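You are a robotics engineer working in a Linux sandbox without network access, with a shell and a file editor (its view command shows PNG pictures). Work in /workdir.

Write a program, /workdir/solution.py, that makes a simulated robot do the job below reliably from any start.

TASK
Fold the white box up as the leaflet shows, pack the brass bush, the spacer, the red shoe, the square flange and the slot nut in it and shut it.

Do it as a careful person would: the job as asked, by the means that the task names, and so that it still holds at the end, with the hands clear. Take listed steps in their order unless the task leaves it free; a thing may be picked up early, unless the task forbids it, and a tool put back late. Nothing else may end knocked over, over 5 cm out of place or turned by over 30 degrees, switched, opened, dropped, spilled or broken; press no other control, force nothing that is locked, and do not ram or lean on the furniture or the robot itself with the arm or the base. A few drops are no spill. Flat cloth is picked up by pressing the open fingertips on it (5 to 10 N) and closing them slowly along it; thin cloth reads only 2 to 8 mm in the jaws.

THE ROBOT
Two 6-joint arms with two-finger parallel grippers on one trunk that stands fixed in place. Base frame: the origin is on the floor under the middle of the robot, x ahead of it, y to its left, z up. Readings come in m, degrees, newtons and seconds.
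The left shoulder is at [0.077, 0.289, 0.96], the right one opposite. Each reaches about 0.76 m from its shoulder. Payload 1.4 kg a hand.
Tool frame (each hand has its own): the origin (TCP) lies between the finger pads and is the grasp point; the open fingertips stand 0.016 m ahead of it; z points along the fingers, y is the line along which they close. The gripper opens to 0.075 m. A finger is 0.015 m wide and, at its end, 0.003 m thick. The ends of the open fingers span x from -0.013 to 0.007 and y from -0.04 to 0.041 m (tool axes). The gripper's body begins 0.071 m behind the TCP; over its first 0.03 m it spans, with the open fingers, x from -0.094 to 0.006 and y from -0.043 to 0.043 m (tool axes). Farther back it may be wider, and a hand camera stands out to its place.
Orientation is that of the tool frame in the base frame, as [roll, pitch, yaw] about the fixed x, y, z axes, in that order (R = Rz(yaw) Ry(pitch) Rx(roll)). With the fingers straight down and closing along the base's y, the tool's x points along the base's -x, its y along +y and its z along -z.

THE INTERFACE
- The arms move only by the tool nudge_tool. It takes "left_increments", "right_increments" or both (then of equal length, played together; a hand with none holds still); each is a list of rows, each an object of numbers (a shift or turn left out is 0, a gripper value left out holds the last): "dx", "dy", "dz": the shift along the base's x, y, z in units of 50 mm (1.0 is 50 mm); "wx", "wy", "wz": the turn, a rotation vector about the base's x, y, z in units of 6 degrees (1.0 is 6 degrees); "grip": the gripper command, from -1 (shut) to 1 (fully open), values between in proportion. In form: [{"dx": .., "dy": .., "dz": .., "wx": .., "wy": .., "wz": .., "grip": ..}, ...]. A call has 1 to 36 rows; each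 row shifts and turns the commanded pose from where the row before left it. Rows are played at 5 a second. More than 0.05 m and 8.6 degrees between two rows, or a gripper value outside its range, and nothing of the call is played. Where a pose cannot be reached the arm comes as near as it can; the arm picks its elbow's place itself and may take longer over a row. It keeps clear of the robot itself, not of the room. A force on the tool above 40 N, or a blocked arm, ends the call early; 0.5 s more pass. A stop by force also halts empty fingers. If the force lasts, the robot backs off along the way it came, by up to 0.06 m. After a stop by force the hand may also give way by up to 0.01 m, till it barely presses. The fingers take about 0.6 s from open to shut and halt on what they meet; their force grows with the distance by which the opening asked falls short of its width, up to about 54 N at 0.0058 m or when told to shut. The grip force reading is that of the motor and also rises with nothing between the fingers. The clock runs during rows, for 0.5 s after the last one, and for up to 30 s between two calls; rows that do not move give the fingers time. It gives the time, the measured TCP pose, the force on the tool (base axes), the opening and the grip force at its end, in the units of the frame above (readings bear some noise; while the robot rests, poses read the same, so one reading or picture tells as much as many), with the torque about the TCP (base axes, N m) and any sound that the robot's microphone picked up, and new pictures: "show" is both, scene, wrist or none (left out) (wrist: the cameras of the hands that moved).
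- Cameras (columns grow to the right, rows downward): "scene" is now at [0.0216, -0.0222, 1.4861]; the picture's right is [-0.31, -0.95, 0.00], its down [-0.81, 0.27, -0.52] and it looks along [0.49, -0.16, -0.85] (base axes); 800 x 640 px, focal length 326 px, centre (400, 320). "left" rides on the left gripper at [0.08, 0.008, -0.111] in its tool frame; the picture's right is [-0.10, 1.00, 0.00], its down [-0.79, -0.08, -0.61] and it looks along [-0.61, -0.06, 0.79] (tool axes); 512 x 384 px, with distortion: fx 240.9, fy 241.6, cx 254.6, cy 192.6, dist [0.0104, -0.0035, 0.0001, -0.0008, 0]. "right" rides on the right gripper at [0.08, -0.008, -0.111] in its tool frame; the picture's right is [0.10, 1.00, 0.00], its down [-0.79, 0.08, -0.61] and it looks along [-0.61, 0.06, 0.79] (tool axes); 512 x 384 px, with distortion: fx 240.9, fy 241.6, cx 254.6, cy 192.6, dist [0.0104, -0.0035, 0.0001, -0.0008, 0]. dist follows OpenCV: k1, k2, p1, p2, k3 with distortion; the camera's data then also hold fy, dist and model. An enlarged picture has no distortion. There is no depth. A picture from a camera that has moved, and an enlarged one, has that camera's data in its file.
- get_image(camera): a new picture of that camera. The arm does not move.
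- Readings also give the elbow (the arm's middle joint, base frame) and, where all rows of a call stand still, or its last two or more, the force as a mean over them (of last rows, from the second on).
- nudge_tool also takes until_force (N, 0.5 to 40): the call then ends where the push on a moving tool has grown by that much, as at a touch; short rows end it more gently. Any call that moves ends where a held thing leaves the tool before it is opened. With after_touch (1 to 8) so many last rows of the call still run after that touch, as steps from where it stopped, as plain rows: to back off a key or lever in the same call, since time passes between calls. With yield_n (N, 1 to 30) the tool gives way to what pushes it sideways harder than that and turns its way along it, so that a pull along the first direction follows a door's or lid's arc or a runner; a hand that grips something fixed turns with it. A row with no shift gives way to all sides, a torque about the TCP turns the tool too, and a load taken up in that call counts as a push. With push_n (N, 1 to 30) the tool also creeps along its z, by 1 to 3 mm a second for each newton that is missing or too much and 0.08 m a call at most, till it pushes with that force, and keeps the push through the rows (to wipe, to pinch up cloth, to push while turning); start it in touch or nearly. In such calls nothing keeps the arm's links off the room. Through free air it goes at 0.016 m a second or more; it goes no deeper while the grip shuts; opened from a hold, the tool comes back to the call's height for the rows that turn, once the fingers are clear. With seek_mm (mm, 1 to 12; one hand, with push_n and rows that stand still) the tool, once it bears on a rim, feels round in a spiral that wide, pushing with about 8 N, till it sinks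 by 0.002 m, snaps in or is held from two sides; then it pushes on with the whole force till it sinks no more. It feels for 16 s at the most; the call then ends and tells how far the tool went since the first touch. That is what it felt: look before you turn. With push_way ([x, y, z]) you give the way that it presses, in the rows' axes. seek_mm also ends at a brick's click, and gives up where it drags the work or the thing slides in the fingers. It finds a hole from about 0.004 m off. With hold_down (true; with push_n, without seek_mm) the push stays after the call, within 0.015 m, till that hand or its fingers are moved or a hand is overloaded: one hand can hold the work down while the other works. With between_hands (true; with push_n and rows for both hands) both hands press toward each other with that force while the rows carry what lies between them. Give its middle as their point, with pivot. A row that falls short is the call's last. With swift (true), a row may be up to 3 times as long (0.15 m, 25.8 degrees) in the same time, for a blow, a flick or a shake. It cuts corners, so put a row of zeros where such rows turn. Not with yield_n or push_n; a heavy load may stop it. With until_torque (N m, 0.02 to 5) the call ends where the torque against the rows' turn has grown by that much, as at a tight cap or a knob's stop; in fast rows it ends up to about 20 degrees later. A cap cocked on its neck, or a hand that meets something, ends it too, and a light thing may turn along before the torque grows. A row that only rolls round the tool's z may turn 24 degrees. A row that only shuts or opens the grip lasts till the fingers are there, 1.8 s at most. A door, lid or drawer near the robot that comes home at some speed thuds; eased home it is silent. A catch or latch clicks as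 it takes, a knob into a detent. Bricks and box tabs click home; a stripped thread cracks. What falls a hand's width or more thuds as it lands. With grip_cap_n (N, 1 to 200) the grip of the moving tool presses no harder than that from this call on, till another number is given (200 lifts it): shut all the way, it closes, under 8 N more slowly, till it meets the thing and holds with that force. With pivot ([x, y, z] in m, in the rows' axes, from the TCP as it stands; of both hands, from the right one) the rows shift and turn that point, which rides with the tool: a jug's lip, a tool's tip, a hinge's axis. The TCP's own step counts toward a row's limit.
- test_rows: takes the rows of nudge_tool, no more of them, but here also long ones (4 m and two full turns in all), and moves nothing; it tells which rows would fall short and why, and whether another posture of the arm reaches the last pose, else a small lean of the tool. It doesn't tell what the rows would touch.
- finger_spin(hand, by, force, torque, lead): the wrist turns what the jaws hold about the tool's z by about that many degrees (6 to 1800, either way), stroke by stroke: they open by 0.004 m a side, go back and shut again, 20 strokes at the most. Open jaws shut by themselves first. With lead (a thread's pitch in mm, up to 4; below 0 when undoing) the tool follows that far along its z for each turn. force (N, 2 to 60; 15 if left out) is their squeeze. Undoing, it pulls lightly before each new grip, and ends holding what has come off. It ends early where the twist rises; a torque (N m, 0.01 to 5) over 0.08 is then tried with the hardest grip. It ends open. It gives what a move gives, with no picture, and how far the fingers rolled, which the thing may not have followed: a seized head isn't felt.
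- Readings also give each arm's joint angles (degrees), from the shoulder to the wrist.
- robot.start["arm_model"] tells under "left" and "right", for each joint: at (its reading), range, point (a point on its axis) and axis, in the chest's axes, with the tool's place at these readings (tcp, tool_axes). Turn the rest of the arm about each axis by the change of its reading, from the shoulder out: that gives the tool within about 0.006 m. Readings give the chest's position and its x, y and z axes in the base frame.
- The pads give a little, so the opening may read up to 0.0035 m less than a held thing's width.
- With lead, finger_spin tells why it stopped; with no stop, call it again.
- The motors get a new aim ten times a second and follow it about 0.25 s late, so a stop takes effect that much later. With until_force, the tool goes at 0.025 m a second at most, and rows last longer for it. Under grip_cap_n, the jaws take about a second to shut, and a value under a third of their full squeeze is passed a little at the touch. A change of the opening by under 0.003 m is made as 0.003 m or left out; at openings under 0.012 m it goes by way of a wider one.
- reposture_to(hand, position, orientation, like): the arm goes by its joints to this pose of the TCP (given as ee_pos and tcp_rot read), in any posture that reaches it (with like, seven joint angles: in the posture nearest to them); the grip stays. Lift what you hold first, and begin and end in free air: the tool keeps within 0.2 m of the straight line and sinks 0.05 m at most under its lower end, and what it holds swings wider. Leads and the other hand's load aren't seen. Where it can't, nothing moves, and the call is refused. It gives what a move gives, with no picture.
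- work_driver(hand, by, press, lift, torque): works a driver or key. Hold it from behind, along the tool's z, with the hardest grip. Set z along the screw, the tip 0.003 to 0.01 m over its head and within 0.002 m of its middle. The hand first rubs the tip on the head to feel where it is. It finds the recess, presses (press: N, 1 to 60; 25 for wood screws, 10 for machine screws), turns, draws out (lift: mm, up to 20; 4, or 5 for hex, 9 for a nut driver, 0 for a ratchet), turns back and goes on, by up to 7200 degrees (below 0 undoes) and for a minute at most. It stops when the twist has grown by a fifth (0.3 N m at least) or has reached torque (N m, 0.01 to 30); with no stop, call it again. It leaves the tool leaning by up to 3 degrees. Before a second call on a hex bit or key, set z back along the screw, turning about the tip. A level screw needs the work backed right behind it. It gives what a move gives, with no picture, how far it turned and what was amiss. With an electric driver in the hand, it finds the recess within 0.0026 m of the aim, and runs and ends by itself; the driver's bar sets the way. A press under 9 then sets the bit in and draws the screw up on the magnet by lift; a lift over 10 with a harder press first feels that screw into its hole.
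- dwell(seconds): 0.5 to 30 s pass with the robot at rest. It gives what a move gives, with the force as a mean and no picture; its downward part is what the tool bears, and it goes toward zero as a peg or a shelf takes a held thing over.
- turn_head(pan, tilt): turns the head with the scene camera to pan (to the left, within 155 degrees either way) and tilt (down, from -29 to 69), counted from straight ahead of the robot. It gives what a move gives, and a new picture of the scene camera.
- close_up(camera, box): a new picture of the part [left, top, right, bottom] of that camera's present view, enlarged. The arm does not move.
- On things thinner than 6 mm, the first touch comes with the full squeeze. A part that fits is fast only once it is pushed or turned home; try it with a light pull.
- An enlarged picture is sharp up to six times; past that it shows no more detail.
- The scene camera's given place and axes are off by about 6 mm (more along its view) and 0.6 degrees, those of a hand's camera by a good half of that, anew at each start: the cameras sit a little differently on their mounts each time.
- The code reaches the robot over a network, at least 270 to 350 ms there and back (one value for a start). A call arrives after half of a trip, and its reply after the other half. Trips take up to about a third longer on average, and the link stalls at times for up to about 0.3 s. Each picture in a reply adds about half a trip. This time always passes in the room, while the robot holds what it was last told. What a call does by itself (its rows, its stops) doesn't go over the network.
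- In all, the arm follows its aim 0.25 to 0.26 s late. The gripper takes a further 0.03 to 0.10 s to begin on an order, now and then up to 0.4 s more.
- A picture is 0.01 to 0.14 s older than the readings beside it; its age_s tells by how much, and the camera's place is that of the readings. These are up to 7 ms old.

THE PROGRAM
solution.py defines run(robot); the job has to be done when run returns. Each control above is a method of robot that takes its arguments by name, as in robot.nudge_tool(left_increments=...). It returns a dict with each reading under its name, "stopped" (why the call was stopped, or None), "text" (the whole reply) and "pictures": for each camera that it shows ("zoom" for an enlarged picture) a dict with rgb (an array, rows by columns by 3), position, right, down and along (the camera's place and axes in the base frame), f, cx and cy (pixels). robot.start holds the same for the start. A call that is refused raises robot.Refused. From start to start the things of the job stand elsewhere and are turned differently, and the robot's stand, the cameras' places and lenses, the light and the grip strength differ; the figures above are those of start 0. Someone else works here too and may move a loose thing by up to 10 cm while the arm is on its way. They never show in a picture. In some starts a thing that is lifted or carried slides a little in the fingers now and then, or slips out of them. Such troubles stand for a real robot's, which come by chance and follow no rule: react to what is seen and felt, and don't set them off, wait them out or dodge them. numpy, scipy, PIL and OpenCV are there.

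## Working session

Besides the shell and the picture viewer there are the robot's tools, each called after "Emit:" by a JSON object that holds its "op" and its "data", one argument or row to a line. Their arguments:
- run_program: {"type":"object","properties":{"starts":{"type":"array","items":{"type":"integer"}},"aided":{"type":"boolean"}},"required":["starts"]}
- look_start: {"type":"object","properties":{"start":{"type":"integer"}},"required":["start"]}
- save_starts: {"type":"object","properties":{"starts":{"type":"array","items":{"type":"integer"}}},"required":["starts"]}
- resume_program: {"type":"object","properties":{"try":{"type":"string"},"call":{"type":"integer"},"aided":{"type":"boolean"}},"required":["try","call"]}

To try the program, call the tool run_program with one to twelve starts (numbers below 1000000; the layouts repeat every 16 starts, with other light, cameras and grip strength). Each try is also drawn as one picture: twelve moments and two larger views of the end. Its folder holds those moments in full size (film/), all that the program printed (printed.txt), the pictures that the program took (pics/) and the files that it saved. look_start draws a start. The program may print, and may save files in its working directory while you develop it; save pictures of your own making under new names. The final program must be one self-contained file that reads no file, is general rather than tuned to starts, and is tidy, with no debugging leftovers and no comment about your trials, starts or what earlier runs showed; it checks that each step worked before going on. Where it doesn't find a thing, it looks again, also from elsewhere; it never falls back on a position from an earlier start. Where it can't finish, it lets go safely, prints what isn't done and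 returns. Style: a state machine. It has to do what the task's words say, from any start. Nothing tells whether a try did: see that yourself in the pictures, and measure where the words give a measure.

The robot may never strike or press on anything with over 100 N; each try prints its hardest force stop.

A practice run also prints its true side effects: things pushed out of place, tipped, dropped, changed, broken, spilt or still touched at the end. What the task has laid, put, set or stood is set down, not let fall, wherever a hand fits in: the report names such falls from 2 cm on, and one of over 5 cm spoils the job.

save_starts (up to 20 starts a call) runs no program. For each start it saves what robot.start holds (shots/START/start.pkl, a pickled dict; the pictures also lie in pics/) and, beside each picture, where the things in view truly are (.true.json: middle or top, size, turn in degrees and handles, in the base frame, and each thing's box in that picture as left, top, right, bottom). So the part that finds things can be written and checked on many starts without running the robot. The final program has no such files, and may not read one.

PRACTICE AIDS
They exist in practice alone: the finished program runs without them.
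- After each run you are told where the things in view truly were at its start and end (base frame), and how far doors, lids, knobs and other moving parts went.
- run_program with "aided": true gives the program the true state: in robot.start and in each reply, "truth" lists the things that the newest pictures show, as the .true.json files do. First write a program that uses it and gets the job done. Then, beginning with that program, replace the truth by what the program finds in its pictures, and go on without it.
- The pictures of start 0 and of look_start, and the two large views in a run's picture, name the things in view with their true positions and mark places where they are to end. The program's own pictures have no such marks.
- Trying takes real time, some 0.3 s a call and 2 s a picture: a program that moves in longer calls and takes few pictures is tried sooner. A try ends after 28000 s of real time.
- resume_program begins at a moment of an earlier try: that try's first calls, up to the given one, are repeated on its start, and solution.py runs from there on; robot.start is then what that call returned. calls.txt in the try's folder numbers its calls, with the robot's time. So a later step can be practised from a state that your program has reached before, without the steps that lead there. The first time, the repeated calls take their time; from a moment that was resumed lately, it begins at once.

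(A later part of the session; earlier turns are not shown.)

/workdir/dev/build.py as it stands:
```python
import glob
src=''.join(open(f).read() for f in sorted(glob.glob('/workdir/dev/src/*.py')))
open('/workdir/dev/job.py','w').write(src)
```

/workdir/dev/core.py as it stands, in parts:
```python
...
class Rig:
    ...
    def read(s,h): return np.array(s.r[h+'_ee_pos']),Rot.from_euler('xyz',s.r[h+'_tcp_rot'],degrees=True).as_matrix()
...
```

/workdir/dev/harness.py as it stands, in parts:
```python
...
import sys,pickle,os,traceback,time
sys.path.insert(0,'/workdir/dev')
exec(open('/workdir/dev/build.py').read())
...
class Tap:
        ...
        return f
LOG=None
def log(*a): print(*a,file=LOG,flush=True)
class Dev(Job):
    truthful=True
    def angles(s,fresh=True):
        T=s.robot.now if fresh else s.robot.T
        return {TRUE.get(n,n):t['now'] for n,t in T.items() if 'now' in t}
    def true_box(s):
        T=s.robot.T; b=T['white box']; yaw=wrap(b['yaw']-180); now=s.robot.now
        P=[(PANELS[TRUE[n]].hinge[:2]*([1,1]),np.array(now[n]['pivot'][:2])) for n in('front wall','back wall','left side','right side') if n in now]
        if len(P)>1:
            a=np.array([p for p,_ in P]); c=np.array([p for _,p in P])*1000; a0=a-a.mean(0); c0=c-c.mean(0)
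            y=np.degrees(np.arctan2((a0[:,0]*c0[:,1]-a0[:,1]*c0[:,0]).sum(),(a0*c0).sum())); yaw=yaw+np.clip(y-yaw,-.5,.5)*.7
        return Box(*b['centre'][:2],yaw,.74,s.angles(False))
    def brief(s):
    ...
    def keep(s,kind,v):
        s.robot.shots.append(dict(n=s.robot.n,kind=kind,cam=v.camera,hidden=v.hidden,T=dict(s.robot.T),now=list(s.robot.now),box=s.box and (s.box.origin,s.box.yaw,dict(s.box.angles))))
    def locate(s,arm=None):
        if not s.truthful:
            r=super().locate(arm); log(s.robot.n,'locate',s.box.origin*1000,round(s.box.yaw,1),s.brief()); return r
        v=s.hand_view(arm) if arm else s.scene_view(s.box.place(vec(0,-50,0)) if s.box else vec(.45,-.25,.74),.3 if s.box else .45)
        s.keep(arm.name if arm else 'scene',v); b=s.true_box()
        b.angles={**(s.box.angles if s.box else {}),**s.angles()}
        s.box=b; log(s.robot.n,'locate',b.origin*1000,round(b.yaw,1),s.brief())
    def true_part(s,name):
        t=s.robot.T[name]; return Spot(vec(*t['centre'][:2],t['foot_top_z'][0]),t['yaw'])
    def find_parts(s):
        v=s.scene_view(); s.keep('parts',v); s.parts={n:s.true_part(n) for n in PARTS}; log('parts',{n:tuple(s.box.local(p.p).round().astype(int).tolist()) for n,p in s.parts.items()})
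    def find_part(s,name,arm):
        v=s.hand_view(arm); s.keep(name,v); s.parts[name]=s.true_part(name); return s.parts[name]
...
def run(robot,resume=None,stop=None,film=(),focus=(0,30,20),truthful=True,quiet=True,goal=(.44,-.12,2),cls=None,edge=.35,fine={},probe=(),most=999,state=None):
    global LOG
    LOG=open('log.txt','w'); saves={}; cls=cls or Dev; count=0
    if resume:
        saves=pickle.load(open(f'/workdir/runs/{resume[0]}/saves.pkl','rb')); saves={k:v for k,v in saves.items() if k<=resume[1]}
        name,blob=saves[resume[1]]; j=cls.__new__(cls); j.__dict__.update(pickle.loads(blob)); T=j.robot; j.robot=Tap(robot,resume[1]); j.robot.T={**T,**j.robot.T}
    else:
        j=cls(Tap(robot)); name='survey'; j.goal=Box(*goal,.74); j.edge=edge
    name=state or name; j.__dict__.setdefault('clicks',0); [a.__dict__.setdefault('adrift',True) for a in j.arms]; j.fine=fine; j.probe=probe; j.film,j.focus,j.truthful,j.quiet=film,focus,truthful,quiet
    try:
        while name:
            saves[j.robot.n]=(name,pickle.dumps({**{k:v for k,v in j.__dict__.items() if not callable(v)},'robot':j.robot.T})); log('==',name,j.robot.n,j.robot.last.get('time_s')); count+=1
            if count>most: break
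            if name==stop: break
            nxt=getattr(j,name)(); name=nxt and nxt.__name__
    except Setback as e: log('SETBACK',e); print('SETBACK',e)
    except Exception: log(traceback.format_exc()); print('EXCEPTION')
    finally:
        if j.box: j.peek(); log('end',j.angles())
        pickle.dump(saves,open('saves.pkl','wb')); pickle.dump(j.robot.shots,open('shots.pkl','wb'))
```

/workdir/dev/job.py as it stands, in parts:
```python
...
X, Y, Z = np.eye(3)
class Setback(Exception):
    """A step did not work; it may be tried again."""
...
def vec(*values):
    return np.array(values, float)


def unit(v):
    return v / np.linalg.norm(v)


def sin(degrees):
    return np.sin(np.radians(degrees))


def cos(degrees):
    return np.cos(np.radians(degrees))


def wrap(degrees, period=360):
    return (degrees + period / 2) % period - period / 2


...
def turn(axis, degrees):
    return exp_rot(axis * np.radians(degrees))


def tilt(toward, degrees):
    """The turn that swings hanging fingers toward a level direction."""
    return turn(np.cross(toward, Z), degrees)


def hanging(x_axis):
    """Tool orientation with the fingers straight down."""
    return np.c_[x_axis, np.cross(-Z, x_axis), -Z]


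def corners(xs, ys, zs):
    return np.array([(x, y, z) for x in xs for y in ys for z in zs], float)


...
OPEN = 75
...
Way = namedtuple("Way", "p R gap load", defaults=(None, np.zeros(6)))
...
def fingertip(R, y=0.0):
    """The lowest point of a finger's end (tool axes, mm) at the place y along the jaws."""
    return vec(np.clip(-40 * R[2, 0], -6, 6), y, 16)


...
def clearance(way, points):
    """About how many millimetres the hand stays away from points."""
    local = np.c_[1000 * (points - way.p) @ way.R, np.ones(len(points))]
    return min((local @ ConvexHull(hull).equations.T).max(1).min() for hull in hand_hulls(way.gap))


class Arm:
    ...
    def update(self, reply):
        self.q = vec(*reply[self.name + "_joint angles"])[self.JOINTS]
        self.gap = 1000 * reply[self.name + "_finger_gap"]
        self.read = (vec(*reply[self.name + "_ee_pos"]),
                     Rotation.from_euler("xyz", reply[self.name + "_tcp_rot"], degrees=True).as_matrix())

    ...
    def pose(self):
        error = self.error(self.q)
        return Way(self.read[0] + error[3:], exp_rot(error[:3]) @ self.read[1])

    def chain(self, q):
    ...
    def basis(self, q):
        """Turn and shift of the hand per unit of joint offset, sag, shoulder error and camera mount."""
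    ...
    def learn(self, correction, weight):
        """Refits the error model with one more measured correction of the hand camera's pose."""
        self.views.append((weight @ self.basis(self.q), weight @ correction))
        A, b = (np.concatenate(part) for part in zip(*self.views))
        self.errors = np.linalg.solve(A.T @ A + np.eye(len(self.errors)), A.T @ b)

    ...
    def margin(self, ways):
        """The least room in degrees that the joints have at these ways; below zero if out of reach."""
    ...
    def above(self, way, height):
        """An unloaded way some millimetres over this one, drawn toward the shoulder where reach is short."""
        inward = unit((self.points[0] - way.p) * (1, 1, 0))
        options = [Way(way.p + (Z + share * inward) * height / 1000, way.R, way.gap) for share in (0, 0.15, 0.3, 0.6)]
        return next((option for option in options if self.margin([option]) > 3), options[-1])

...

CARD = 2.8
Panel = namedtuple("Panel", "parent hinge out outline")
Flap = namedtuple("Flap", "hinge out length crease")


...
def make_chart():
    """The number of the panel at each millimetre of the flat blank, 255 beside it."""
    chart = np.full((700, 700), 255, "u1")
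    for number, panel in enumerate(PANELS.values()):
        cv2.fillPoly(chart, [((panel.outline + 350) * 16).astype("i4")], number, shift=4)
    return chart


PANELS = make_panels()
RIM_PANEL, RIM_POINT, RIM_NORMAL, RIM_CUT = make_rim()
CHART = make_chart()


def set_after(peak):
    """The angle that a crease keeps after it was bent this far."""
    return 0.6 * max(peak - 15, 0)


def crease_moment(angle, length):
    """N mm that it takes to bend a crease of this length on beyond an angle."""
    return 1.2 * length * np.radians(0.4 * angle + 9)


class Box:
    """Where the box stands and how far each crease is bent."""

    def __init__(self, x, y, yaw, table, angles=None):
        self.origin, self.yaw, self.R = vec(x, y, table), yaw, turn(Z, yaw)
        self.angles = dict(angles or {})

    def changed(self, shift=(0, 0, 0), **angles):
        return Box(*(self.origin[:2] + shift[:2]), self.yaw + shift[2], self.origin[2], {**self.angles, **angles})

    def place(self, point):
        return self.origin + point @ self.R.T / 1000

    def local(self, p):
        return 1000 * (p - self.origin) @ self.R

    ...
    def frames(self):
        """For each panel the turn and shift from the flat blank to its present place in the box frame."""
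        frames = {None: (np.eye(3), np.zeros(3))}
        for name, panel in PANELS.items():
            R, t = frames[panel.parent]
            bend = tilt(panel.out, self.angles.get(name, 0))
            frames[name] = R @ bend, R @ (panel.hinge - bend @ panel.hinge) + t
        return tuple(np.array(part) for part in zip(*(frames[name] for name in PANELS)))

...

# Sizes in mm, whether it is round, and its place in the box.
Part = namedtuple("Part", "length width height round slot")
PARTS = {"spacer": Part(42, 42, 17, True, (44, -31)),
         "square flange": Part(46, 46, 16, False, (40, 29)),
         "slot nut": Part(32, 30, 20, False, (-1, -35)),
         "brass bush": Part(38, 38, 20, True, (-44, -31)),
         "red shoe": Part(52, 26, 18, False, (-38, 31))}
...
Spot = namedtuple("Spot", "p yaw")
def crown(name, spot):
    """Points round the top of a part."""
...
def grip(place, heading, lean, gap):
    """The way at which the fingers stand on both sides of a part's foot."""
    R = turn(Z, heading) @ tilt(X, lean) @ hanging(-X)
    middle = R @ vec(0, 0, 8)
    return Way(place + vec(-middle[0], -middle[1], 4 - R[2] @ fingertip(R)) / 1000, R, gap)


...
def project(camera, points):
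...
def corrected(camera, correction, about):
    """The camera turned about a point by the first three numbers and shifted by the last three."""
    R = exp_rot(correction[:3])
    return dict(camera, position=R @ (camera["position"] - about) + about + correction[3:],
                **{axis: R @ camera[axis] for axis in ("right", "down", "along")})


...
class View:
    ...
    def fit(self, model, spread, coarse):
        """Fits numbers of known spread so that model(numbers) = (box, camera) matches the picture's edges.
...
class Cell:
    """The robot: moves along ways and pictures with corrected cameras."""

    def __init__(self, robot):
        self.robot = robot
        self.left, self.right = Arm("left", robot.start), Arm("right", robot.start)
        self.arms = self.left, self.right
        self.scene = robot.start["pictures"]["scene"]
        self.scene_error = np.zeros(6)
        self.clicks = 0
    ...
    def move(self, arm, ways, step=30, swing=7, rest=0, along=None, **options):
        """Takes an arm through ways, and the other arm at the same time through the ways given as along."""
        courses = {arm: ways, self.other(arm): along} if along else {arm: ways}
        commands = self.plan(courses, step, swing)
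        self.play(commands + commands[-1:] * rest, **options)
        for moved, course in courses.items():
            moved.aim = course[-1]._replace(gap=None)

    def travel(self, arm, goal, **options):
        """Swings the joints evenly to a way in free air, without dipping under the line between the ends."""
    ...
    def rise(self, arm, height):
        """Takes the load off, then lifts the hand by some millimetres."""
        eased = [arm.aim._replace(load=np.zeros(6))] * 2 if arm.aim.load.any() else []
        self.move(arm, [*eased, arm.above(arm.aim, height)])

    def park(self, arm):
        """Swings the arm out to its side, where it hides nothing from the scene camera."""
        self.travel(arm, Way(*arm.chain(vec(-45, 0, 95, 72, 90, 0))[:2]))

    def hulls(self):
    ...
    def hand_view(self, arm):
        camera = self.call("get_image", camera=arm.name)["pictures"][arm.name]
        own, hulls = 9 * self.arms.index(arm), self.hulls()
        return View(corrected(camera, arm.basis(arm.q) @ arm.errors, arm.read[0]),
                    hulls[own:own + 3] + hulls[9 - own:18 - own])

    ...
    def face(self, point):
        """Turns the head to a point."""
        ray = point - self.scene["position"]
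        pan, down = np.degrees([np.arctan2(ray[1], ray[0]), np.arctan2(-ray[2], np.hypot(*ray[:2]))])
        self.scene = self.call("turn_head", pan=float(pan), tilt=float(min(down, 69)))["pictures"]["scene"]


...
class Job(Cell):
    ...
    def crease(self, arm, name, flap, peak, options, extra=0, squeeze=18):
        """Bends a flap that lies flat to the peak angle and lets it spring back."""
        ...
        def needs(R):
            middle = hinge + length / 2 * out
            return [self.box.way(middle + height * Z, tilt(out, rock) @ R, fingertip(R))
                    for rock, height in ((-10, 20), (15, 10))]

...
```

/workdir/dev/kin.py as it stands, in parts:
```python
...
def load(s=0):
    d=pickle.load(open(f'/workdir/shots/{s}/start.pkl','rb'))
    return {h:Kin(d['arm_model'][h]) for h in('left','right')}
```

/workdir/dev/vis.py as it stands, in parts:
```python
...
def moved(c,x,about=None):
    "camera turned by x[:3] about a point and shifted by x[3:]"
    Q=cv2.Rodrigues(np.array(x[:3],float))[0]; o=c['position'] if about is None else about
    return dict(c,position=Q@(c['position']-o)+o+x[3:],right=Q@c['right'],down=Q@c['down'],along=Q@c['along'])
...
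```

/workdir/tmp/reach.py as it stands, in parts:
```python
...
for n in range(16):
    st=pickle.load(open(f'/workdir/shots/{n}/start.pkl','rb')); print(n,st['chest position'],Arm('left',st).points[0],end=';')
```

View /workdir/tmp/l.png

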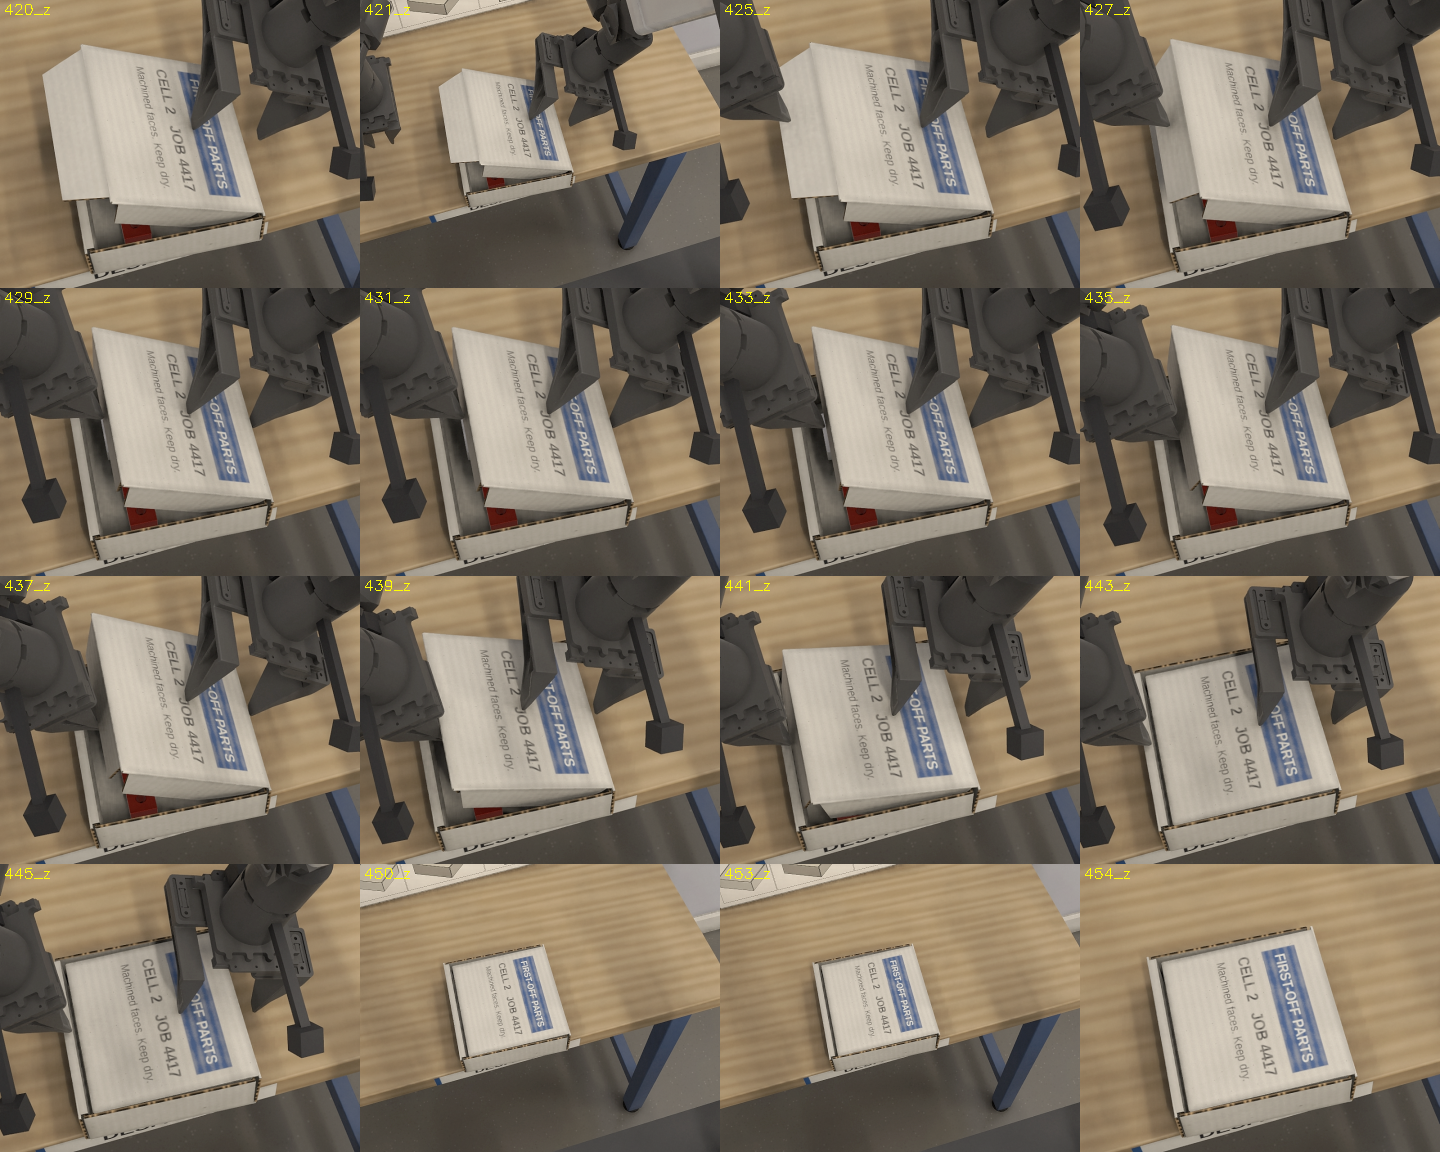

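```bash
cd /workdir
cp dev/src/e_job.py dev/e_job_072.bak
cat > dev/src/e_job.py <<'E'


# ------------------------------------------------------------------------------------------ skills

class Hands(Eyes):
    """What the hands can do to the box and the parts."""

    def posture(self, arm, options, needs):
        """The first of the options for which the arm easily reaches all ways that needs(option) gives."""
        margins = []
        for option in options:
            margins.append(arm.margin(needs(option)))
            if margins[-1] > 12:
                return option
        if max(margins) < 0:
            raise Setback(f"the {arm.name} arm cannot reach the box")
        return options[int(np.argmax(margins))]

    def inward(self, arm, lean):
        """Jaws across the box, fingers leaning from the arm's own end of the box toward its middle."""
        own = Y if arm is self.left else -Y
        return tilt(-own, lean) @ hanging(own)

    def approach(self, arm, way):
        """Travels to a way over the box and looks at the box from there."""
        self.travel(arm, way, rest=2, grip_cap_n=200)
        self.locate(arm)

    def calibrate(self, arm, spots):
        """Learns the arm's errors from hand camera pictures of the blank, taken at (x, y, z, orientation)."""
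        for *point, R in spots:
            way = self.box.way(vec(*point), R, fingertip(R), gap=OPEN)
            if arm.margin([way]) > 3:
                self.travel(arm, way, rest=2)
                self.check_hand(arm)
        self.park(arm)

    def hold(self, arm, x, y, push=18):
        """Pins the card to the table with the shut fingers."""
        def way(R, height, push=0):
            return self.box.way(vec(x, y, height), R, fingertip(R), -push * Z, 0)

        options = [tilt(X, ahead) @ self.inward(arm, lean) for lean in (43, 35) for ahead in (0, 12, 24)]
        R = self.posture(arm, options, lambda R: [way(R, 0), way(R, 90)])
        self.approach(arm, way(R, 90))
        self.move(arm, [way(R, 15), way(R, 8), way(R, CARD - 1, 3), way(R, CARD - 1, 3), way(R, CARD - 1, push)])

    def clamp(self):
        """Holds the box by pinching the front wall with the left hand, one finger standing on the floor."""
        def way(R, height, gap, push=0):
            return self.box.way(vec(0, 78, height), R, fingertip(R), -push * Z, gap)

        arm = self.left
        R = self.posture(arm, [ahead(lean) for lean in (18, 26, 34)], lambda R: [way(R, 0, 0), way(R, 90, 0)])
        self.approach(arm, way(R, 90, 36))
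        self.move(arm, [way(R, 35, 36), way(R, 30, 24), way(R, 10, 24), way(R, 8, 0)], rest=4, grip_cap_n=10)
        if not 6 < arm.gap < 14:
            raise Setback("the front wall is not in the jaws")
        self.move(arm, [way(R, CARD - 1, 0, 3), way(R, CARD - 1, 0, 16)])

    def unclamp(self):
        arm = self.left
        self.move(arm, [arm.aim._replace(gap=24, load=np.zeros(6))], rest=3, grip_cap_n=200)
        self.move(arm, [Way(arm.aim.p + self.box.R @ step / 1000, arm.aim.R) for step in (vec(0, 2, 58), vec(0, 110, 85))])

    def drag(self, pivot, shift, spin):
        """Draws the blank along with the right fingertips: by a shift, and by a turn about one of its points."""
        def way(R, share, height=0, push=0, pull=0):
            box, soon = (self.box.moved(pivot, part * shift, part * spin) for part in (share, share + 0.01))
            spot = vec(20, -100, CARD - 1 + height)
            force = pull * unit(soon.place(spot) - box.place(spot)) @ box.R - push * Z
            return box.way(spot, R, fingertip(R), force, 0)

        arm = self.right
        options = [turn(Z, heading) @ ahead(lean) for lean in (15, 28) for heading in (0, 25, -25)]
        R = self.posture(arm, options, lambda R: [way(R, share, height) for share in (0, 1) for height in (0, 70)])
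        self.travel(arm, way(R, 0, 70))
        self.move(arm, [way(R, 0, 12), way(R, 0, 0, 3), way(R, 0, 0, 10)]
                  + [way(R, share, 0, 10, 6) for share in np.linspace(0, 1, 9)] + [way(R, 1, 0, 10, 6), way(R, 1, 0, 10)], step=12)
        self.rise(arm, 70)

    def curl(self, arm, flap, R, angle, squeeze):
        """Bends a flap farther with one hand, by one stroke.

        One finger stands on the card behind the crease and the other is drawn against the flap. The hand
        rocks on the standing finger, which lifts the flap by its edge. A flap that is steep enough slides
        on the finger, and the closing jaws take it over.
        """
        hinge, out, length = flap.hinge, flap.out, flap.length
        outer, behind = np.sign(R[:, 1] @ out), min(OPEN - 9 - length * cos(angle), flap.room)

        def way(rock, gap, push=20, height=CARD - 0.5, jaws=None):
            rocked = tilt(out, rock) @ R
            foot = hinge * (1, 1, 0) - behind * out + height * Z
            return self.box.way(foot, rocked, fingertip(rocked, -outer * gap / 2), -push * Z, jaws)

        most = min(40, 22 + 3 * angle, np.degrees(np.arcsin(min((length - 14) / behind, 1))))
        most = next((rock for rock in np.arange(most, 14, -3) if arm.margin([way(rock, 60), way(rock, 30)]) > 2), 14)
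        rock = max((rock for rock in np.arange(0, most) if length * sin(angle - rock) - behind * sin(rock) > 12),
                   default=0) if angle > 55 else -2
        self.move(arm, [way(rock, OPEN, 0, length + 5, OPEN), way(rock, OPEN, 0, 14), way(rock, OPEN, 0, 7),
                        way(rock, OPEN, 3), way(rock, OPEN, 3), way(rock, OPEN)])
        gap = OPEN
        if angle <= 55:
            self.move(arm, [way(rock, OPEN - 9, jaws=OPEN - 25)], rest=2, grip_cap_n=squeeze)
            gap = arm.gap
            if not OPEN - 30 < gap < OPEN - 2:
                raise Setback("the finger missed the flap's edge")
        least, closing = max(behind - length + 12, 16), 0
        for _ in range(14):
            rock, before = min(rock + 7, most), gap
            steep = sin(angle) + behind * sin(rock) / length > 0.75
            self.move(arm, [way(rock, gap - np.clip(closing, 3, 8), jaws=max(gap - (11 if steep else 6), least - 3))] * 2,
                      grip_cap_n=squeeze)
            gap, closing = arm.gap, before - arm.gap
            if rock == most and (closing < 4 or gap < least or not steep):
                break
        if flap.press and behind > 2 - length * cos(flap.peak):
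            point = hinge + (length - 12) * (cos(flap.peak) * out + sin(flap.peak) * Z) + CARD / 2 * Z
            self.move(arm, [self.box.way(point, R, fingertip(R, outer * gap / 2), -flap.press * Z)], rest=2, swing=5)
            self.move(arm, [way(rock, gap, 10)], swing=5)
        self.move(arm, [way(rock, opening, 10, jaws=opening) for opening in np.arange(OPEN, gap, -12)[::-1]]
                  + [way(rock, OPEN, 0), way(rock, OPEN, 0, length + 10)], grip_cap_n=200)

    def bend(self, arm, name, options):
        """Curls a flap, stroke by stroke, until it keeps the angle that it needs."""
        def way(R, rock, height):
            return self.box.way(flap.hinge + height * Z, tilt(flap.out, rock) @ R, fingertip(R), gap=OPEN)

        flap = FLAPS[name]
        R = self.posture(arm, options, lambda R: [way(R, -2, 0), way(R, 30, 15)])
        for _ in range(8):
            self.approach(arm, arm.above(way(R, 0, 0), 75))
            angle = self.box.angles[name]
            if angle > flap.enough:
                return
            self.curl(arm, flap, R, angle, flap.squeeze if angle < 3 else 8)
        raise Setback(f"the {name} does not stay bent")

    def fold_ear(self, arm, side, end, peak):
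        """Takes an ear round with one finger, then pinches it against its side to set the crease."""
        name, lean = f"{side} {end} ear", self.box.angles[side]
        outward, hinge, flat = PANELS[side].out, PANELS[name].hinge, PANELS[name].out
        root = hinge + 17 * (cos(lean) * outward + sin(lean) * Z)
        inward = cos(lean) * Z - sin(lean) * outward

        def way(R, angle, gap, clear=0, height=0):
            along, behind = cos(angle) * flat + sin(angle) * inward, sin(angle) * flat - cos(angle) * inward
            point = root + 37 * along + (clear + 3 + 4 * sin(angle)) * behind
            point[2] = root[2] + height
            return self.box.way(point, R, fingertip(R, -np.sign(R[:, 1] @ outward) * gap / 2), gap=gap)

        def pinch(R, gap):
            return self.box.way(root - 34 * flat - max(gap - 6, 0) / 2 * outward, R, fingertip(R), gap=gap)

        def upright(R, height):
            point = vec(0, 0, height) + 85 * outward + 45 * flat
            return self.box.way(point, R, fingertip(R, np.sign(R[:, 1] @ outward) * 35), gap=70)

        first = self.box.angles[name]
        options = [tilt(-outward, tip) @ self.inward(arm, lean) for tip in (6, 0, -6) for lean in (40, 30, 45)]
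        R = self.posture(arm, options, lambda R: [way(R, first, 0, 18, 65), way(R, first, 0, 18), pinch(R, 0),
                                                  way(R, 90, 70, 10, 65)])
        self.approach(arm, way(R, first, 0, 18, 65))
        self.move(arm, [way(R, first, 0, 18)] * 2 + [way(R, angle, 0) for angle in np.linspace(first, 60, 7)]
                  + [way(R, 70, gap) for gap in (18, 36, 54, 70, 70)]
                  + [way(R, angle, 70) for angle in (85, 100, 115, 130, 140)], step=15)
        self.move(arm, [pinch(R, CARD + 40 * np.tan(np.radians(180 - peak)))], rest=4)
        self.move(arm, [way(R, angle, 70) for angle in (150, 135, 120, 100, 75)])
        self.rise(arm, 55)
        start = upright(R, 36)
        aside = start.p + self.box.R @ outward * 0.025
        self.move(arm, [start._replace(p=aside + 0.035 * Z), start._replace(p=aside), start, start, start._replace(p=aside)])
        self.rise(arm, 45)
        self.box.angles[name] = set_after(peak)

    def on_lid(self, R, back, lid, reach, gap=0, push=0, away=0, backing=0):
        """The way at which the right hand's front finger pushes the lid's back at some distance from its crease."""
        along, behind = turn(-X, back + lid) @ -Y, turn(-X, back + lid) @ -Z
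        edge = PANELS["back"].hinge + WALL * (sin(back) * Z - cos(back) * Y) + LID * along + 2 * behind
        point = edge - (LID - reach) * turn(-X, max(back + lid, 73)) @ -Y - away * Y
        point[2] = max(point[2], 8)
        way = self.box.way(point, R, fingertip(R, gap / 2 + 2), -push * behind, gap)
        return way._replace(load=way.load + self.box.way(point, R, fingertip(R, -gap / 2), backing * Y).load)

    def route(self, name, targets):
        """An arm and a grip that can take a part to the first possible of the targets, or None.

        A target is a place and the headings that the hand may have there.
        """
        part, spot, edges = PARTS[name], self.parts[name], self.box.edges()
        others = np.vstack([self.box.place(edges[edges[:, 2] > 8]),
                            *(crown(other, at) for other, at in self.parts.items() if other != name)])

        def best(arm, place, headings, lean, gap, room):
            ways = {heading: grip(place, heading, lean, min(gap, OPEN)) for heading in headings}
            scores = {heading: min(clearance(way, others) - room, 8) for heading, way in ways.items()}
            scores = {heading: min(score, arm.margin([ways[heading], arm.above(ways[heading], 70)]) - 3)
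                      for heading, score in scores.items() if score > 0}
            return max((heading for heading in scores if scores[heading] > 0), key=scores.get, default=None)

        @functools.cache
        def taking(arm, lean, across):
            ray = spot.p - arm.points[0]
            radial = np.degrees(np.arctan2(ray[1], ray[0]))
            headings = radial + vec(0, 25, -25, 50, -50, 75, -75) if part.round else (
                radial + wrap(spot.yaw + across - radial, 180) + vec(0, 180, -180))
            return best(arm, spot.p, headings, lean, part.span(across) + 22, 2)

        for (place, headings), lean, across, arm in itertools.product(
                targets, (21, 28, 35, 41, 47), (0,) if part.round else (0, 90), self.arms):
            heading = taking(arm, lean, across)
            if heading is not None:
                final = best(arm, place, headings, lean, part.span(across) + 8, -1)
                if final is not None:
                    return arm, lean, across, heading, place, final
        return None

    def transfer(self, name, targets):
        """Moves a part to one of the targets; false if none can be reached."""
        route = self.route(name, targets)
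        if not route:
            return False
        arm, lean, across, heading, place, final = route
        part, before = PARTS[name], self.parts[name]
        wide = min(part.span(across) + 22, OPEN)
        self.travel(arm, arm.above(grip(before.p, heading, lean, wide), 70), rest=2, grip_cap_n=200)
        spot = self.find_part(name, arm)
        heading += 0 if part.round else wrap(spot.yaw - before.yaw, 90)
        taking, laying = grip(spot.p, heading, lean, wide), grip(place, final, lean, None)
        self.move(arm, [arm.above(taking, 30), taking], step=15, rest=2)
        self.move(arm, [taking._replace(gap=0)], rest=4)
        held = arm.gap
        if not 12 < held < part.span(across) + 4:
            raise Setback(f"the {name} is not in the jaws")
        self.move(arm, [arm.above(taking._replace(gap=None), 66)], carrying=True)
        self.travel(arm, arm.above(laying, 66), carrying=True)
        self.move(arm, [arm.above(laying, 30), arm.above(laying, -1)], step=15, rest=2, carrying=True)
        if arm.gap < 12:
            raise Setback(f"the {name} has slipped out")
        self.move(arm, [arm.aim._replace(gap=held + 10)], rest=3)
        self.rise(arm, 70)
        self.parts[name] = Spot(place, final - across)
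        return True

    def set_aside(self, name, places):
        """Moves a part to the first of the places that is free."""
        free = [place for place in places if all(
            np.linalg.norm((place - at.p)[:2]) > 0.054 for other, at in self.parts.items() if other != name)]
        if not self.transfer(name, [(place, (0, -20, 20, -40)) for place in free]):
            raise Setback(f"no hand can move the {name}")
E
cat > dev/src/f_job.py <<'E'


# ------------------------------------------------------------------------------------------ states

class Job(Hands):
    """The states of the job. Each does one step and returns the next state."""

    def survey(self):
        """Finds the blank, the free part of the table and the parts, and picks where to work."""
        for arm in self.arms:
            self.park(arm)
        self.find_table()
        self.goal = Box(np.clip(0.41, self.edge + 0.088, self.edge + 0.16), min(-0.11, self.line - 0.26), 2,
                        self.box.origin[2])
        self.calibrate(self.right, [(x, y, 110, turn(Z, heading) @ ahead(lean)) for x, y, heading, lean in (
            (-60, -120, 0, 0), (-60, -60, 50, 15), (-90, -40, -30, 15))])
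        level = self.box.R.T
        self.calibrate(self.left, [(x, y, 120, level @ turn(Z, heading) @ ahead(lean)) for x, y, heading, lean in (
            (-30, 260, -80, 10), (-90, 190, -45, 20), (-20, 180, -70, 35), (-130, 150, -15, 25))])
        return self.inspect

    def inspect(self):
        """Looks at the box and the parts with the arms out of the way, and picks the step that is due."""
        for arm in self.arms:
            self.park(arm)
        self.locate()
        bent = self.box.angles
        if bent["front"] < 80:
            self.find_parts()
            if self.in_the_way():
                return self.make_room
            if self.off_place():
                return self.place_blank
            steps = ((self.measured, self.measure),
                     (min(bent["far"], bent["near"]) > 80, self.fold_sides),
                     (min(bent["far front ear"], bent["near front ear"]) > 65, self.fold_front_ears),
                     (bent["top"] + bent["inner"] > 60, self.crease_inner),
                     (bent["front"] > 12, self.raise_front),
                     (False, self.roll_front))
        elif bent["back"] < 80:
            self.find_parts()
            steps = ((not self.off_place(), self.place_blank),
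                     (min(bent["far back ear"], bent["near back ear"]) > 76, self.fold_back_ears),
                     (all(bent[name] > FLAPS[name].enough - 3 for name in LID_FLAPS), self.fold_lid_flaps),
                     (all(map(self.packed, PARTS)), self.pack),
                     (False, self.shut))
        else:
            return None
        return next(state for done, state in steps if not done)

    def in_the_way(self):
        return sorted((name for name, spot in self.parts.items() if spot.p[1] < self.goal.origin[1] + 0.232),
                      key=lambda name: -self.parts[name].p[1])

    def off_place(self):
        x, y, _ = self.box.origin - self.goal.origin
        slack = 1 if self.box.angles["far"] < 45 else 1.6
        return max(-x / 0.008, x / 0.015, abs(y) / 0.015, abs(self.box.yaw - self.goal.yaw) / 4) > slack

    def packed(self, name):
        return np.all(np.abs(self.box.local(crown(name, self.parts[name])) - (0, -7, 20)) < (75, 70, 25))

    def make_room(self):
        """Sets a part aside that stands where the blank is to be folded."""
        name = self.in_the_way()[0]
        rows = np.arange(self.goal.origin[1] + 0.245, self.line - 0.01, 0.075)[:2]
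        places = [vec(x, y, self.goal.origin[2]) for y in rows for x in self.edge + 0.036 + 0.057 * np.arange(6)]
        self.set_aside(name, sorted(places, key=lambda place: np.linalg.norm(
            (place - self.parts[name].p)[:2]) + abs(place[0] - 0.45)))
        return self.inspect

    def place_blank(self):
        """Drags the blank to where both arms reach it, or turns it there about a pinned point."""
        pivot = vec(0, 60 if self.box.angles["front"] < 45 else 15, 0)
        shift, spin = self.goal.place(pivot) - self.box.place(pivot), self.goal.yaw - self.box.yaw
        if np.linalg.norm(shift) > 0.02 or abs(spin) < 3:
            self.drag(pivot, shift, 0)
        else:
            self.hold(self.left, *pivot[:2], 10)
            self.drag(pivot, 0 * shift, spin)
            self.rise(self.left, 80)
        return self.inspect

    def measure(self):
        """Learns the errors of both arms in the postures in which they will work."""
        right, left = (functools.partial(self.inward, arm) for arm in (self.right, self.left))
        self.calibrate(self.right, [
            (0, -230, 90, right(0)), (-90, -200, 80, tilt(-X, 10) @ right(5)), (-90, -60, 110, right(20)),
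            (90, -60, 110, tilt(X, 12) @ right(25)), (0, -270, 90, tilt(Y, 15) @ ahead(15))])
        self.calibrate(self.left, [
            (-40, 140, 110, tilt(-Y, 10) @ ahead(15)), (-90, 130, 100, left(10)), (0, 100, 110, left(25)),
            (90, 110, 110, tilt(X, 20) @ left(25)), (0, 80, 100, tilt(-Y, 35) @ ahead(15)),
            (-60, 40, 100, turn(Z, 40) @ left(25)), (0, 150, 80, ahead(25))])
        self.measured = True
        return self.inspect

    def fold_sides(self):
        for side in ("far", "near"):
            if self.box.angles[side] < FLAPS[side].enough:
                self.bend(self.right, side, [self.inward(self.right, lean) for lean in (10, 20, 30, 38)])
        return self.inspect

    def fold_front_ears(self):
        self.hold(self.right, 0, -60)
        for side in ("far", "near"):
            if self.box.angles[side + " front ear"] < 70:
                self.fold_ear(self.left, side, "front", 152)
        self.rise(self.right, 80)
        return self.inspect

    def crease_inner(self):
        """Stands the inner wall up on the front wall, which still lies flat."""
        self.bend(self.left, "top", [ahead(lean) for lean in (15, 22, 30, 38)])
        return self.inspect

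    def raise_front(self):
        """Lifts the front wall by the inner wall, so that a finger can get under it."""
        def way(option, front, gap, clear=0, pull=0):
            base, share = option
            lean = self.box.angles["top"] + self.box.angles["inner"] - 90 + share * front
            R = tilt(Y, lean) @ base
            foot = PANELS["front"].hinge + WALL * (cos(front) * Y + sin(front) * Z)
            return self.box.way(foot + (28 + clear) * (cos(lean) * Z - sin(lean) * Y), R, fingertip(R),
                                pull * (cos(front) * Z - sin(front) * Y), gap)

        arm = self.left
        self.hold(self.right, 0, -60)
        options = [(ahead(lean), share) for share in (0.8, 0.6, 0.4) for lean in (18, 26, 34)]
        option = self.posture(arm, options, lambda option: [way(option, 0, 40, 60), way(option, 0, 40), way(option, 48, 40)])
        self.approach(arm, way(option, 0, 40, 60))
        self.move(arm, [way(option, 0, 40), way(option, 0, 0)], rest=4, grip_cap_n=20)
        if not 1 < arm.gap < 12:
            raise Setback("the inner wall is not in the jaws")
        self.move(arm, [way(option, front, None, pull=2) for front in (10, 20, 30, 40, 48)], rest=2)
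        self.move(arm, [way(option, 35, None), way(option, 22, None)] + [way(option, 22, 40)] * 3
                  + [way(option, 22, 40, 45)], grip_cap_n=200)
        self.rise(arm, 25)
        self.rise(self.right, 80)
        self.box.angles["front"] = 20
        return self.inspect

    def roll_front(self):
        """Pushes the front wall up, rolls the inner wall down over the ears and squeezes its tabs into the slots."""
        def way(base, slant, gap, height, y=82, push=4, down=0, jaws=None):
            R = tilt(-Y, slant) @ base
            return self.box.way(vec(0, y, height), R, fingertip(R, gap / 2), -push * Y - down * Z, gap if jaws is None else jaws)

        arm = self.left
        self.hold(self.right, 0, -60)
        base = self.posture(arm, [ahead(lean) for lean in (10, 18, 26, 34)], lambda R: [
            way(R, 45, OPEN, 3, 130), way(R, 45, OPEN, 44), way(R, 0, 10, 5), way(R, 0, 30, 80)])
        self.approach(arm, way(base, 45, OPEN, 75, 150, 0))
        self.move(arm, [way(base, 45, OPEN, height, y, push) for y, height, push in (
            (145, 12, 0), (142, 3, 0), (128, 3, 0), (114, 4, 3), (107, 14, 4), (101, 25, 4), (92, 34, 5), (81, 38, 4))],
            step=15, rest=2)
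        self.move(arm, [way(base, 45, gap, 38) for gap in (66, 58, 50, 42)])
        self.move(arm, [way(base, slant, gap, height, down=down) for slant, gap, height, down in (
            (35, 38, 35, 0), (20, 34, 31, 2), (10, 32, 26, 5), (0, 30, 18, 10))], swing=5)
        self.move(arm, [way(base, 0, gap, 14, 83, 1, 14) for gap in (26, 26, 26, 22, 22)])
        self.move(arm, [way(base, 0, 10, 10, 83, 1, 3, jaws=0)], rest=4)
        self.move(arm, [way(base, 0, 24, 10, 90, 0, 0)], rest=3)
        self.rise(arm, 80)
        self.rise(self.right, 80)
        self.box.angles.update({"front": 90, "top": 86, "inner": 94, "far": 89, "near": 89,
                                "far front ear": 90, "near front ear": 90})
        return self.inspect

    def fold_back_ears(self):
        self.clamp()
        for side in ("far", "near"):
            if self.box.angles[side + " back ear"] < 80:
                self.fold_ear(self.right, side, "back", 156)
        self.unclamp()
        return self.inspect

    def fold_lid_flaps(self):
        """Sets the wings so far in that they enter by themselves; the tuck keeps its spring, which holds the lid."""
        name = next(name for name in LID_FLAPS if self.box.angles[name] < FLAPS[name].enough)
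        self.bend(self.right, name, [ahead(lean) for lean in (10, 18, 26)] if name == "tuck" else
                  [self.inward(self.right, lean) for lean in (0, 10, -10)])
        return self.inspect

    def pack(self):
        name = next(name for name in PARTS if not self.packed(name))
        headings = self.box.yaw + (vec(0, 12, -12) if PARTS[name].round else vec(0))
        if not self.transfer(name, [(self.box.place(vec(*PARTS[name].slot, CARD)), headings)]):
            self.set_aside(name, [self.box.place(vec(x, y, 0)) for y in (160, 200) for x in (-20, 30, -50)])
        return self.inspect

    def shut(self):
        """Takes the lid over until the wings are in, and holds it there with the right hand."""
        arm = self.right
        self.clamp()
        if self.box.angles["back"] < 15:
            self.lift_lid()
        rest = self.box.angles["back"] + self.box.angles["lid"]
        R = self.posture(arm, [tilt(Y, 34) @ ahead(lean) for lean in (10, 0, 20, 30)], lambda R: [
            self.on_lid(R, back, lid, 118) for back, lid in ((rest, 0), (89, 0), (90, 60))])
        start = self.on_lid(R, rest, 0, 118, away=30)
        self.travel(arm, arm.above(start, 70))
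        self.move(arm, [start] + [self.on_lid(R, back, 0, 118) for back in np.arange(rest, 90, 7)]
                  + [self.on_lid(R, 90, lid, 118, push=1) for lid in range(0, 21, 5)], step=15, rest=1)
        self.unclamp()
        self.move(arm, [self.on_lid(R, 90, lid, 118, push=1) for lid in range(25, 51, 5)], step=15)
        self.move(arm, [self.on_lid(R, 90, 52, 60, gap, 2) for gap in (0, 15, 30, 45, 60, OPEN, OPEN)]
                  + [self.on_lid(R, 90, 65, reach, OPEN, 2) for reach in (58, 67)], step=10, rest=2)
        self.box.angles.update({"back": 90, "lid": 61, "far back ear": 90, "near back ear": 90})
        self.locate()
        return self.tuck_in

    def lift_lid(self):
        """Lifts the lid by its far wing, so that a finger can get under it."""
        def way(R, angle, gap, height=0):
            along, up = sin(angle) * Z - cos(angle) * Y, cos(angle) * Z + sin(angle) * Y
            return self.box.way(PANELS["back"].hinge + 79 * X + 150 * along + 22 * up + height * Z, R, vec(0, 0, 8), gap=gap)

        arm, first = self.right, self.box.angles["back"]
        options = [tilt(X, tip) @ self.inward(arm, lean) for tip in (5, 10) for lean in (10, 0, 20)]
        R = self.posture(arm, options, lambda R: [way(R, 0, 30), way(R, 0, 30, 70), way(R, 65, 30), way(R, 65, 30, 50)])
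        self.approach(arm, way(R, first, 30, 70))
        self.move(arm, [way(R, first, 30)] * 2 + [way(R, first, 0)], rest=5, grip_cap_n=8)
        if not 1 < arm.gap < 12:
            raise Setback("the wing is not in the jaws")
        self.move(arm, [way(R, angle, None) for angle in np.arange(first + 5, 70, 6)], step=15, rest=1)
        self.move(arm, [way(R, angle, None) for angle in range(60, 30, -6)] + [way(R, 32, 30)] * 3, step=15, grip_cap_n=200)
        self.rise(arm, 90)
        self.park(arm)
        self.box.angles.update(back=22, lid=4)
        self.locate()

    def tuck_in(self):
        """The left finger pushes the tuck in, while the right hand backs the box and presses the lid down."""
        def guide(R, lid, tuck, push=0, away=0):
            along, down = turn(-X, 90 + lid) @ -Y, turn(-X, 90 + lid + tuck) @ -Y
            point = PANELS["back"].hinge + WALL * Z + LID * along + 22 * down + (2 + away) * turn(X, 90) @ down
            return self.box.way(point, R, fingertip(R, -3), -push * along, 0)

        def straddle(lid, push, backing):
            return self.on_lid(tilt(Y, 0.8 * (65 - lid)) @ base, 90, lid, 67 + 0.15 * (lid - 65), OPEN, push, 0, backing)

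        arm, first, lid = self.left, self.box.angles["tuck"], self.box.angles["lid"]
        base = self.box.R.T @ self.right.aim.R
        R = self.posture(arm, [tilt(-Y, 25) @ ahead(lean) for lean in (18, 26, 34)],
                         lambda R: [guide(R, lid, first, away=25), guide(R, 80, 100)])
        self.travel(arm, guide(R, lid, first, away=30))
        self.move(arm, [guide(R, lid, first, away=5)], rest=1)
        steps = [(lid, first, 1), (lid, (first + 108) / 2, 3), (lid + 2, 110, 4)]
        self.move(arm, [guide(R, *step) for step in steps], along=[straddle(65, 2, step[2] - 1) for step in steps], step=8, rest=1)
        steps = [(70, 112), (75, 114), (80, 112)]
        self.move(arm, [guide(R, *step, 4) for step in steps], along=[straddle(step[0] + 2, 4, 3) for step in steps], step=8, rest=2)
        self.move(arm, [guide(R, 80, 98, 2), guide(R, 80, 98, 0, 14)], along=[straddle(83, 4, 1), straddle(84, 4, 0)])
        self.move(self.right, [straddle(90, 5, 0)], rest=3)
        self.rise(self.right, 60)
        self.rise(arm, 60)
        self.box.angles.update(back=88, lid=92, tuck=88)
        return self.inspect


def run(robot):
    job = Job(robot)
    state = job.survey
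    while state:
        state = state()
E
cat > dev/src/d_eyes.py <<'E'


# ---------------------------------------------------------------------------------------- looking

class Eyes(Cell):
    """Keeps track of the box and the parts."""

    def __init__(self, robot):
        super().__init__(robot)
        self.box, self.parts, self.measured = None, {}, False

    def check_hand(self, arm):
        view, hand, known = self.hand_view(arm), arm.pose().p, len(arm.views)
        spread = np.repeat([0.08, 0.02], 3) / min(1 + known, 5)
        correction, information, match = view.fit(
            lambda numbers: (self.box, corrected(view.camera, numbers, hand)), spread, known < 4)
        if match > 0.6:
            doubt = 4 * np.linalg.inv(information) + np.diag(np.repeat([0.002, 0.0007], 3) ** 2)
            arm.learn(arm.basis(arm.q) @ arm.errors + correction, np.linalg.cholesky(np.linalg.inv(doubt)).T)
        return correction, match
E
python3 - <<'E'
p='dev/src/a_base.py'; s=open(p).read()
s=s.replace('''def corners(''','''def ahead(lean):
    """Tool orientation with the jaws along Y and the fingers leaning toward X."""
    return tilt(X, lean) @ hanging(-X)


def corners(''')
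open(p,'w').write(s)
p='dev/src/b_box.py'; s=open(p).read()
s=s.replace('''CARD = 2.8
''','''CARD, WALL, LID = 2.8, 49.3, 153.1
''').replace('''Flap = namedtuple("Flap", "hinge out length crease")
''','')
s=s.replace('''CHART = make_chart()
''','''CHART = make_chart()

# How a flap is curled: where on its crease, the way it sticks out, its length, how far behind the crease a finger may
# stand, the squeeze that breaks the crease, the peak and force of a last press, and the angle that it has to keep.
Flap = namedtuple("Flap", "hinge out length room squeeze peak press enough")
FLAPS = {"top": Flap(PANELS["top"].hinge, Y, 53, 44, 11, 0, 0, 66),
         "tuck": Flap(PANELS["tuck"].hinge, -Y, 39, 49, 18, 0, 0, 42),
         **{side: Flap(PANELS[side].hinge - 20 * Y, PANELS[side].out, WALL, 59, 18, 160, 24, 84) for side in ("far", "near")},
         **{wing: Flap(PANELS[wing].hinge - 5 * Y, PANELS[wing].out, 40.1, 50, 18, 174, 14, 94)
            for wing in ("far wing", "near wing")}}
LID_FLAPS = "far wing", "near wing", "tuck"
''')
a=s.index('def crease_moment'); b=s.index('class Box:'); s=s[:a]+s[b:]
s=s.replace("self.angles = dict(angles or {})","self.angles = dict(angles or dict.fromkeys(PANELS, 0.0))")
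s=s.replace("self.angles.get(name, 0)","self.angles[name]")
s=s.replace('''    def place(self''','''    def moved(self, pivot, shift, spin):
        """The box shifted and turned about one of its points."""
        turned = self.changed((0, 0, spin))
        return turned.changed((*(self.place(pivot) + shift - turned.place(pivot))[:2], 0))

    def place(self''')
s=s.replace('''# Sizes in mm, whether it is round, and its place in the box.
Part = namedtuple("Part", "length width height round slot")
''','''class Part(namedtuple("Part", "length width height round slot")):
    """Sizes in mm, whether it is round, and its place in the box."""

    def span(self, across):
        return self.length if across else self.width


''')
s=s.replace("R = turn(Z, heading) @ tilt(X, lean) @ hanging(-X)","R = turn(Z, heading) @ ahead(lean)").replace("4 - R[2] @ fingertip(R)","4.5 - R[2] @ fingertip(R)")
open(p,'w').write(s)
p='dev/src/d_cell.py'; s=open(p).read()
s=s.replace('''        self.travel(arm, Way(*arm.chain(vec(-45, 0, 95, 72, 90, 0))[:2]))
''','''        aside = Way(*arm.chain(vec(-45, 0, 95, 72, 90, 0))[:2])
        if np.linalg.norm(arm.aim.p - aside.p) > 0.03:
            self.travel(arm, aside)
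''')
open(p,'w').write(s)

p='dev/harness.py'; s=open(p).read()
s=s.replace("return Box(*b['centre'][:2],yaw,.74,s.angles(False))","return Box(*b['centre'][:2],yaw,.74,{**dict.fromkeys(PANELS,0.),**s.angles(False)})")
s=s.replace("b.angles={**(s.box.angles if s.box else {}),**s.angles()}","b.angles={**(s.box.angles if s.box else b.angles),**s.angles()}")
s=s.replace("    def true_part(","""    def find_table(s):
        s.face(vec(.45,-.1,.74)); s.locate(); s.edge,s.line=LAYOUT[int(os.getcwd().split('start')[-1])%16]
    def true_part(""")
s=s.replace("LOG=None","LOG=None\nLAYOUT={}\nexec(open('/workdir/dev/layout.py').read())")
s=s.replace("j=cls(Tap(robot)); name='survey'; j.goal=Box(*goal,.74); j.edge=edge","j=cls(Tap(robot)); name='survey'")
s=s.replace("s.parts={n:s.true_part(n) for n in PARTS}; log('parts',{n:tuple(s.box.local(p.p).round().astype(int).tolist()) for n,p in s.parts.items()})","s.parts={n:s.true_part(n) for n in PARTS}")
open(p,'w').write(s)
E
cat > tmp/top.py <<'E'
import sys; sys.path.insert(0,'/workdir/dev')
from job import *
import pickle
out=[]
for n in range(16):
    c=pickle.load(open(f'/workdir/shots/{n}/start.pkl','rb'))['pictures']['scene']
    xs,ys=np.meshgrid(np.arange(.8,.1,-.003),np.arange(.55,-.65,-.003),indexing='ij')
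    uv=project(c,np.stack([xs,ys,xs*0+.74],-1)).astype('f4')
    im=cv2.remap(c['rgb'][...,::-1].copy(),uv[...,0],uv[...,1],cv2.INTER_LINEAR)
    for x in(.2,.3,.4): cv2.line(im,(0,int((.8-x)/.003)),(14,int((.8-x)/.003)),(0,0,255))
    for y in(0,.1,.2,.3): cv2.line(im,(int((.55-y)/.003),215),(int((.55-y)/.003),240),(0,0,255))
    cv2.putText(im,str(n),(3,14),0,.5,(0,255,255),1); out.append(im)
cv2.imwrite('/workdir/tmp/l.png',np.vstack([np.hstack(out[i:i+4]) for i in range(0,16,4)]))
E
echo > dev/layout.py; python3 -c "
import sys; sys.path.insert(0,'dev'); import harness" && python3 tmp/top.py
```

```text
(no output)
```

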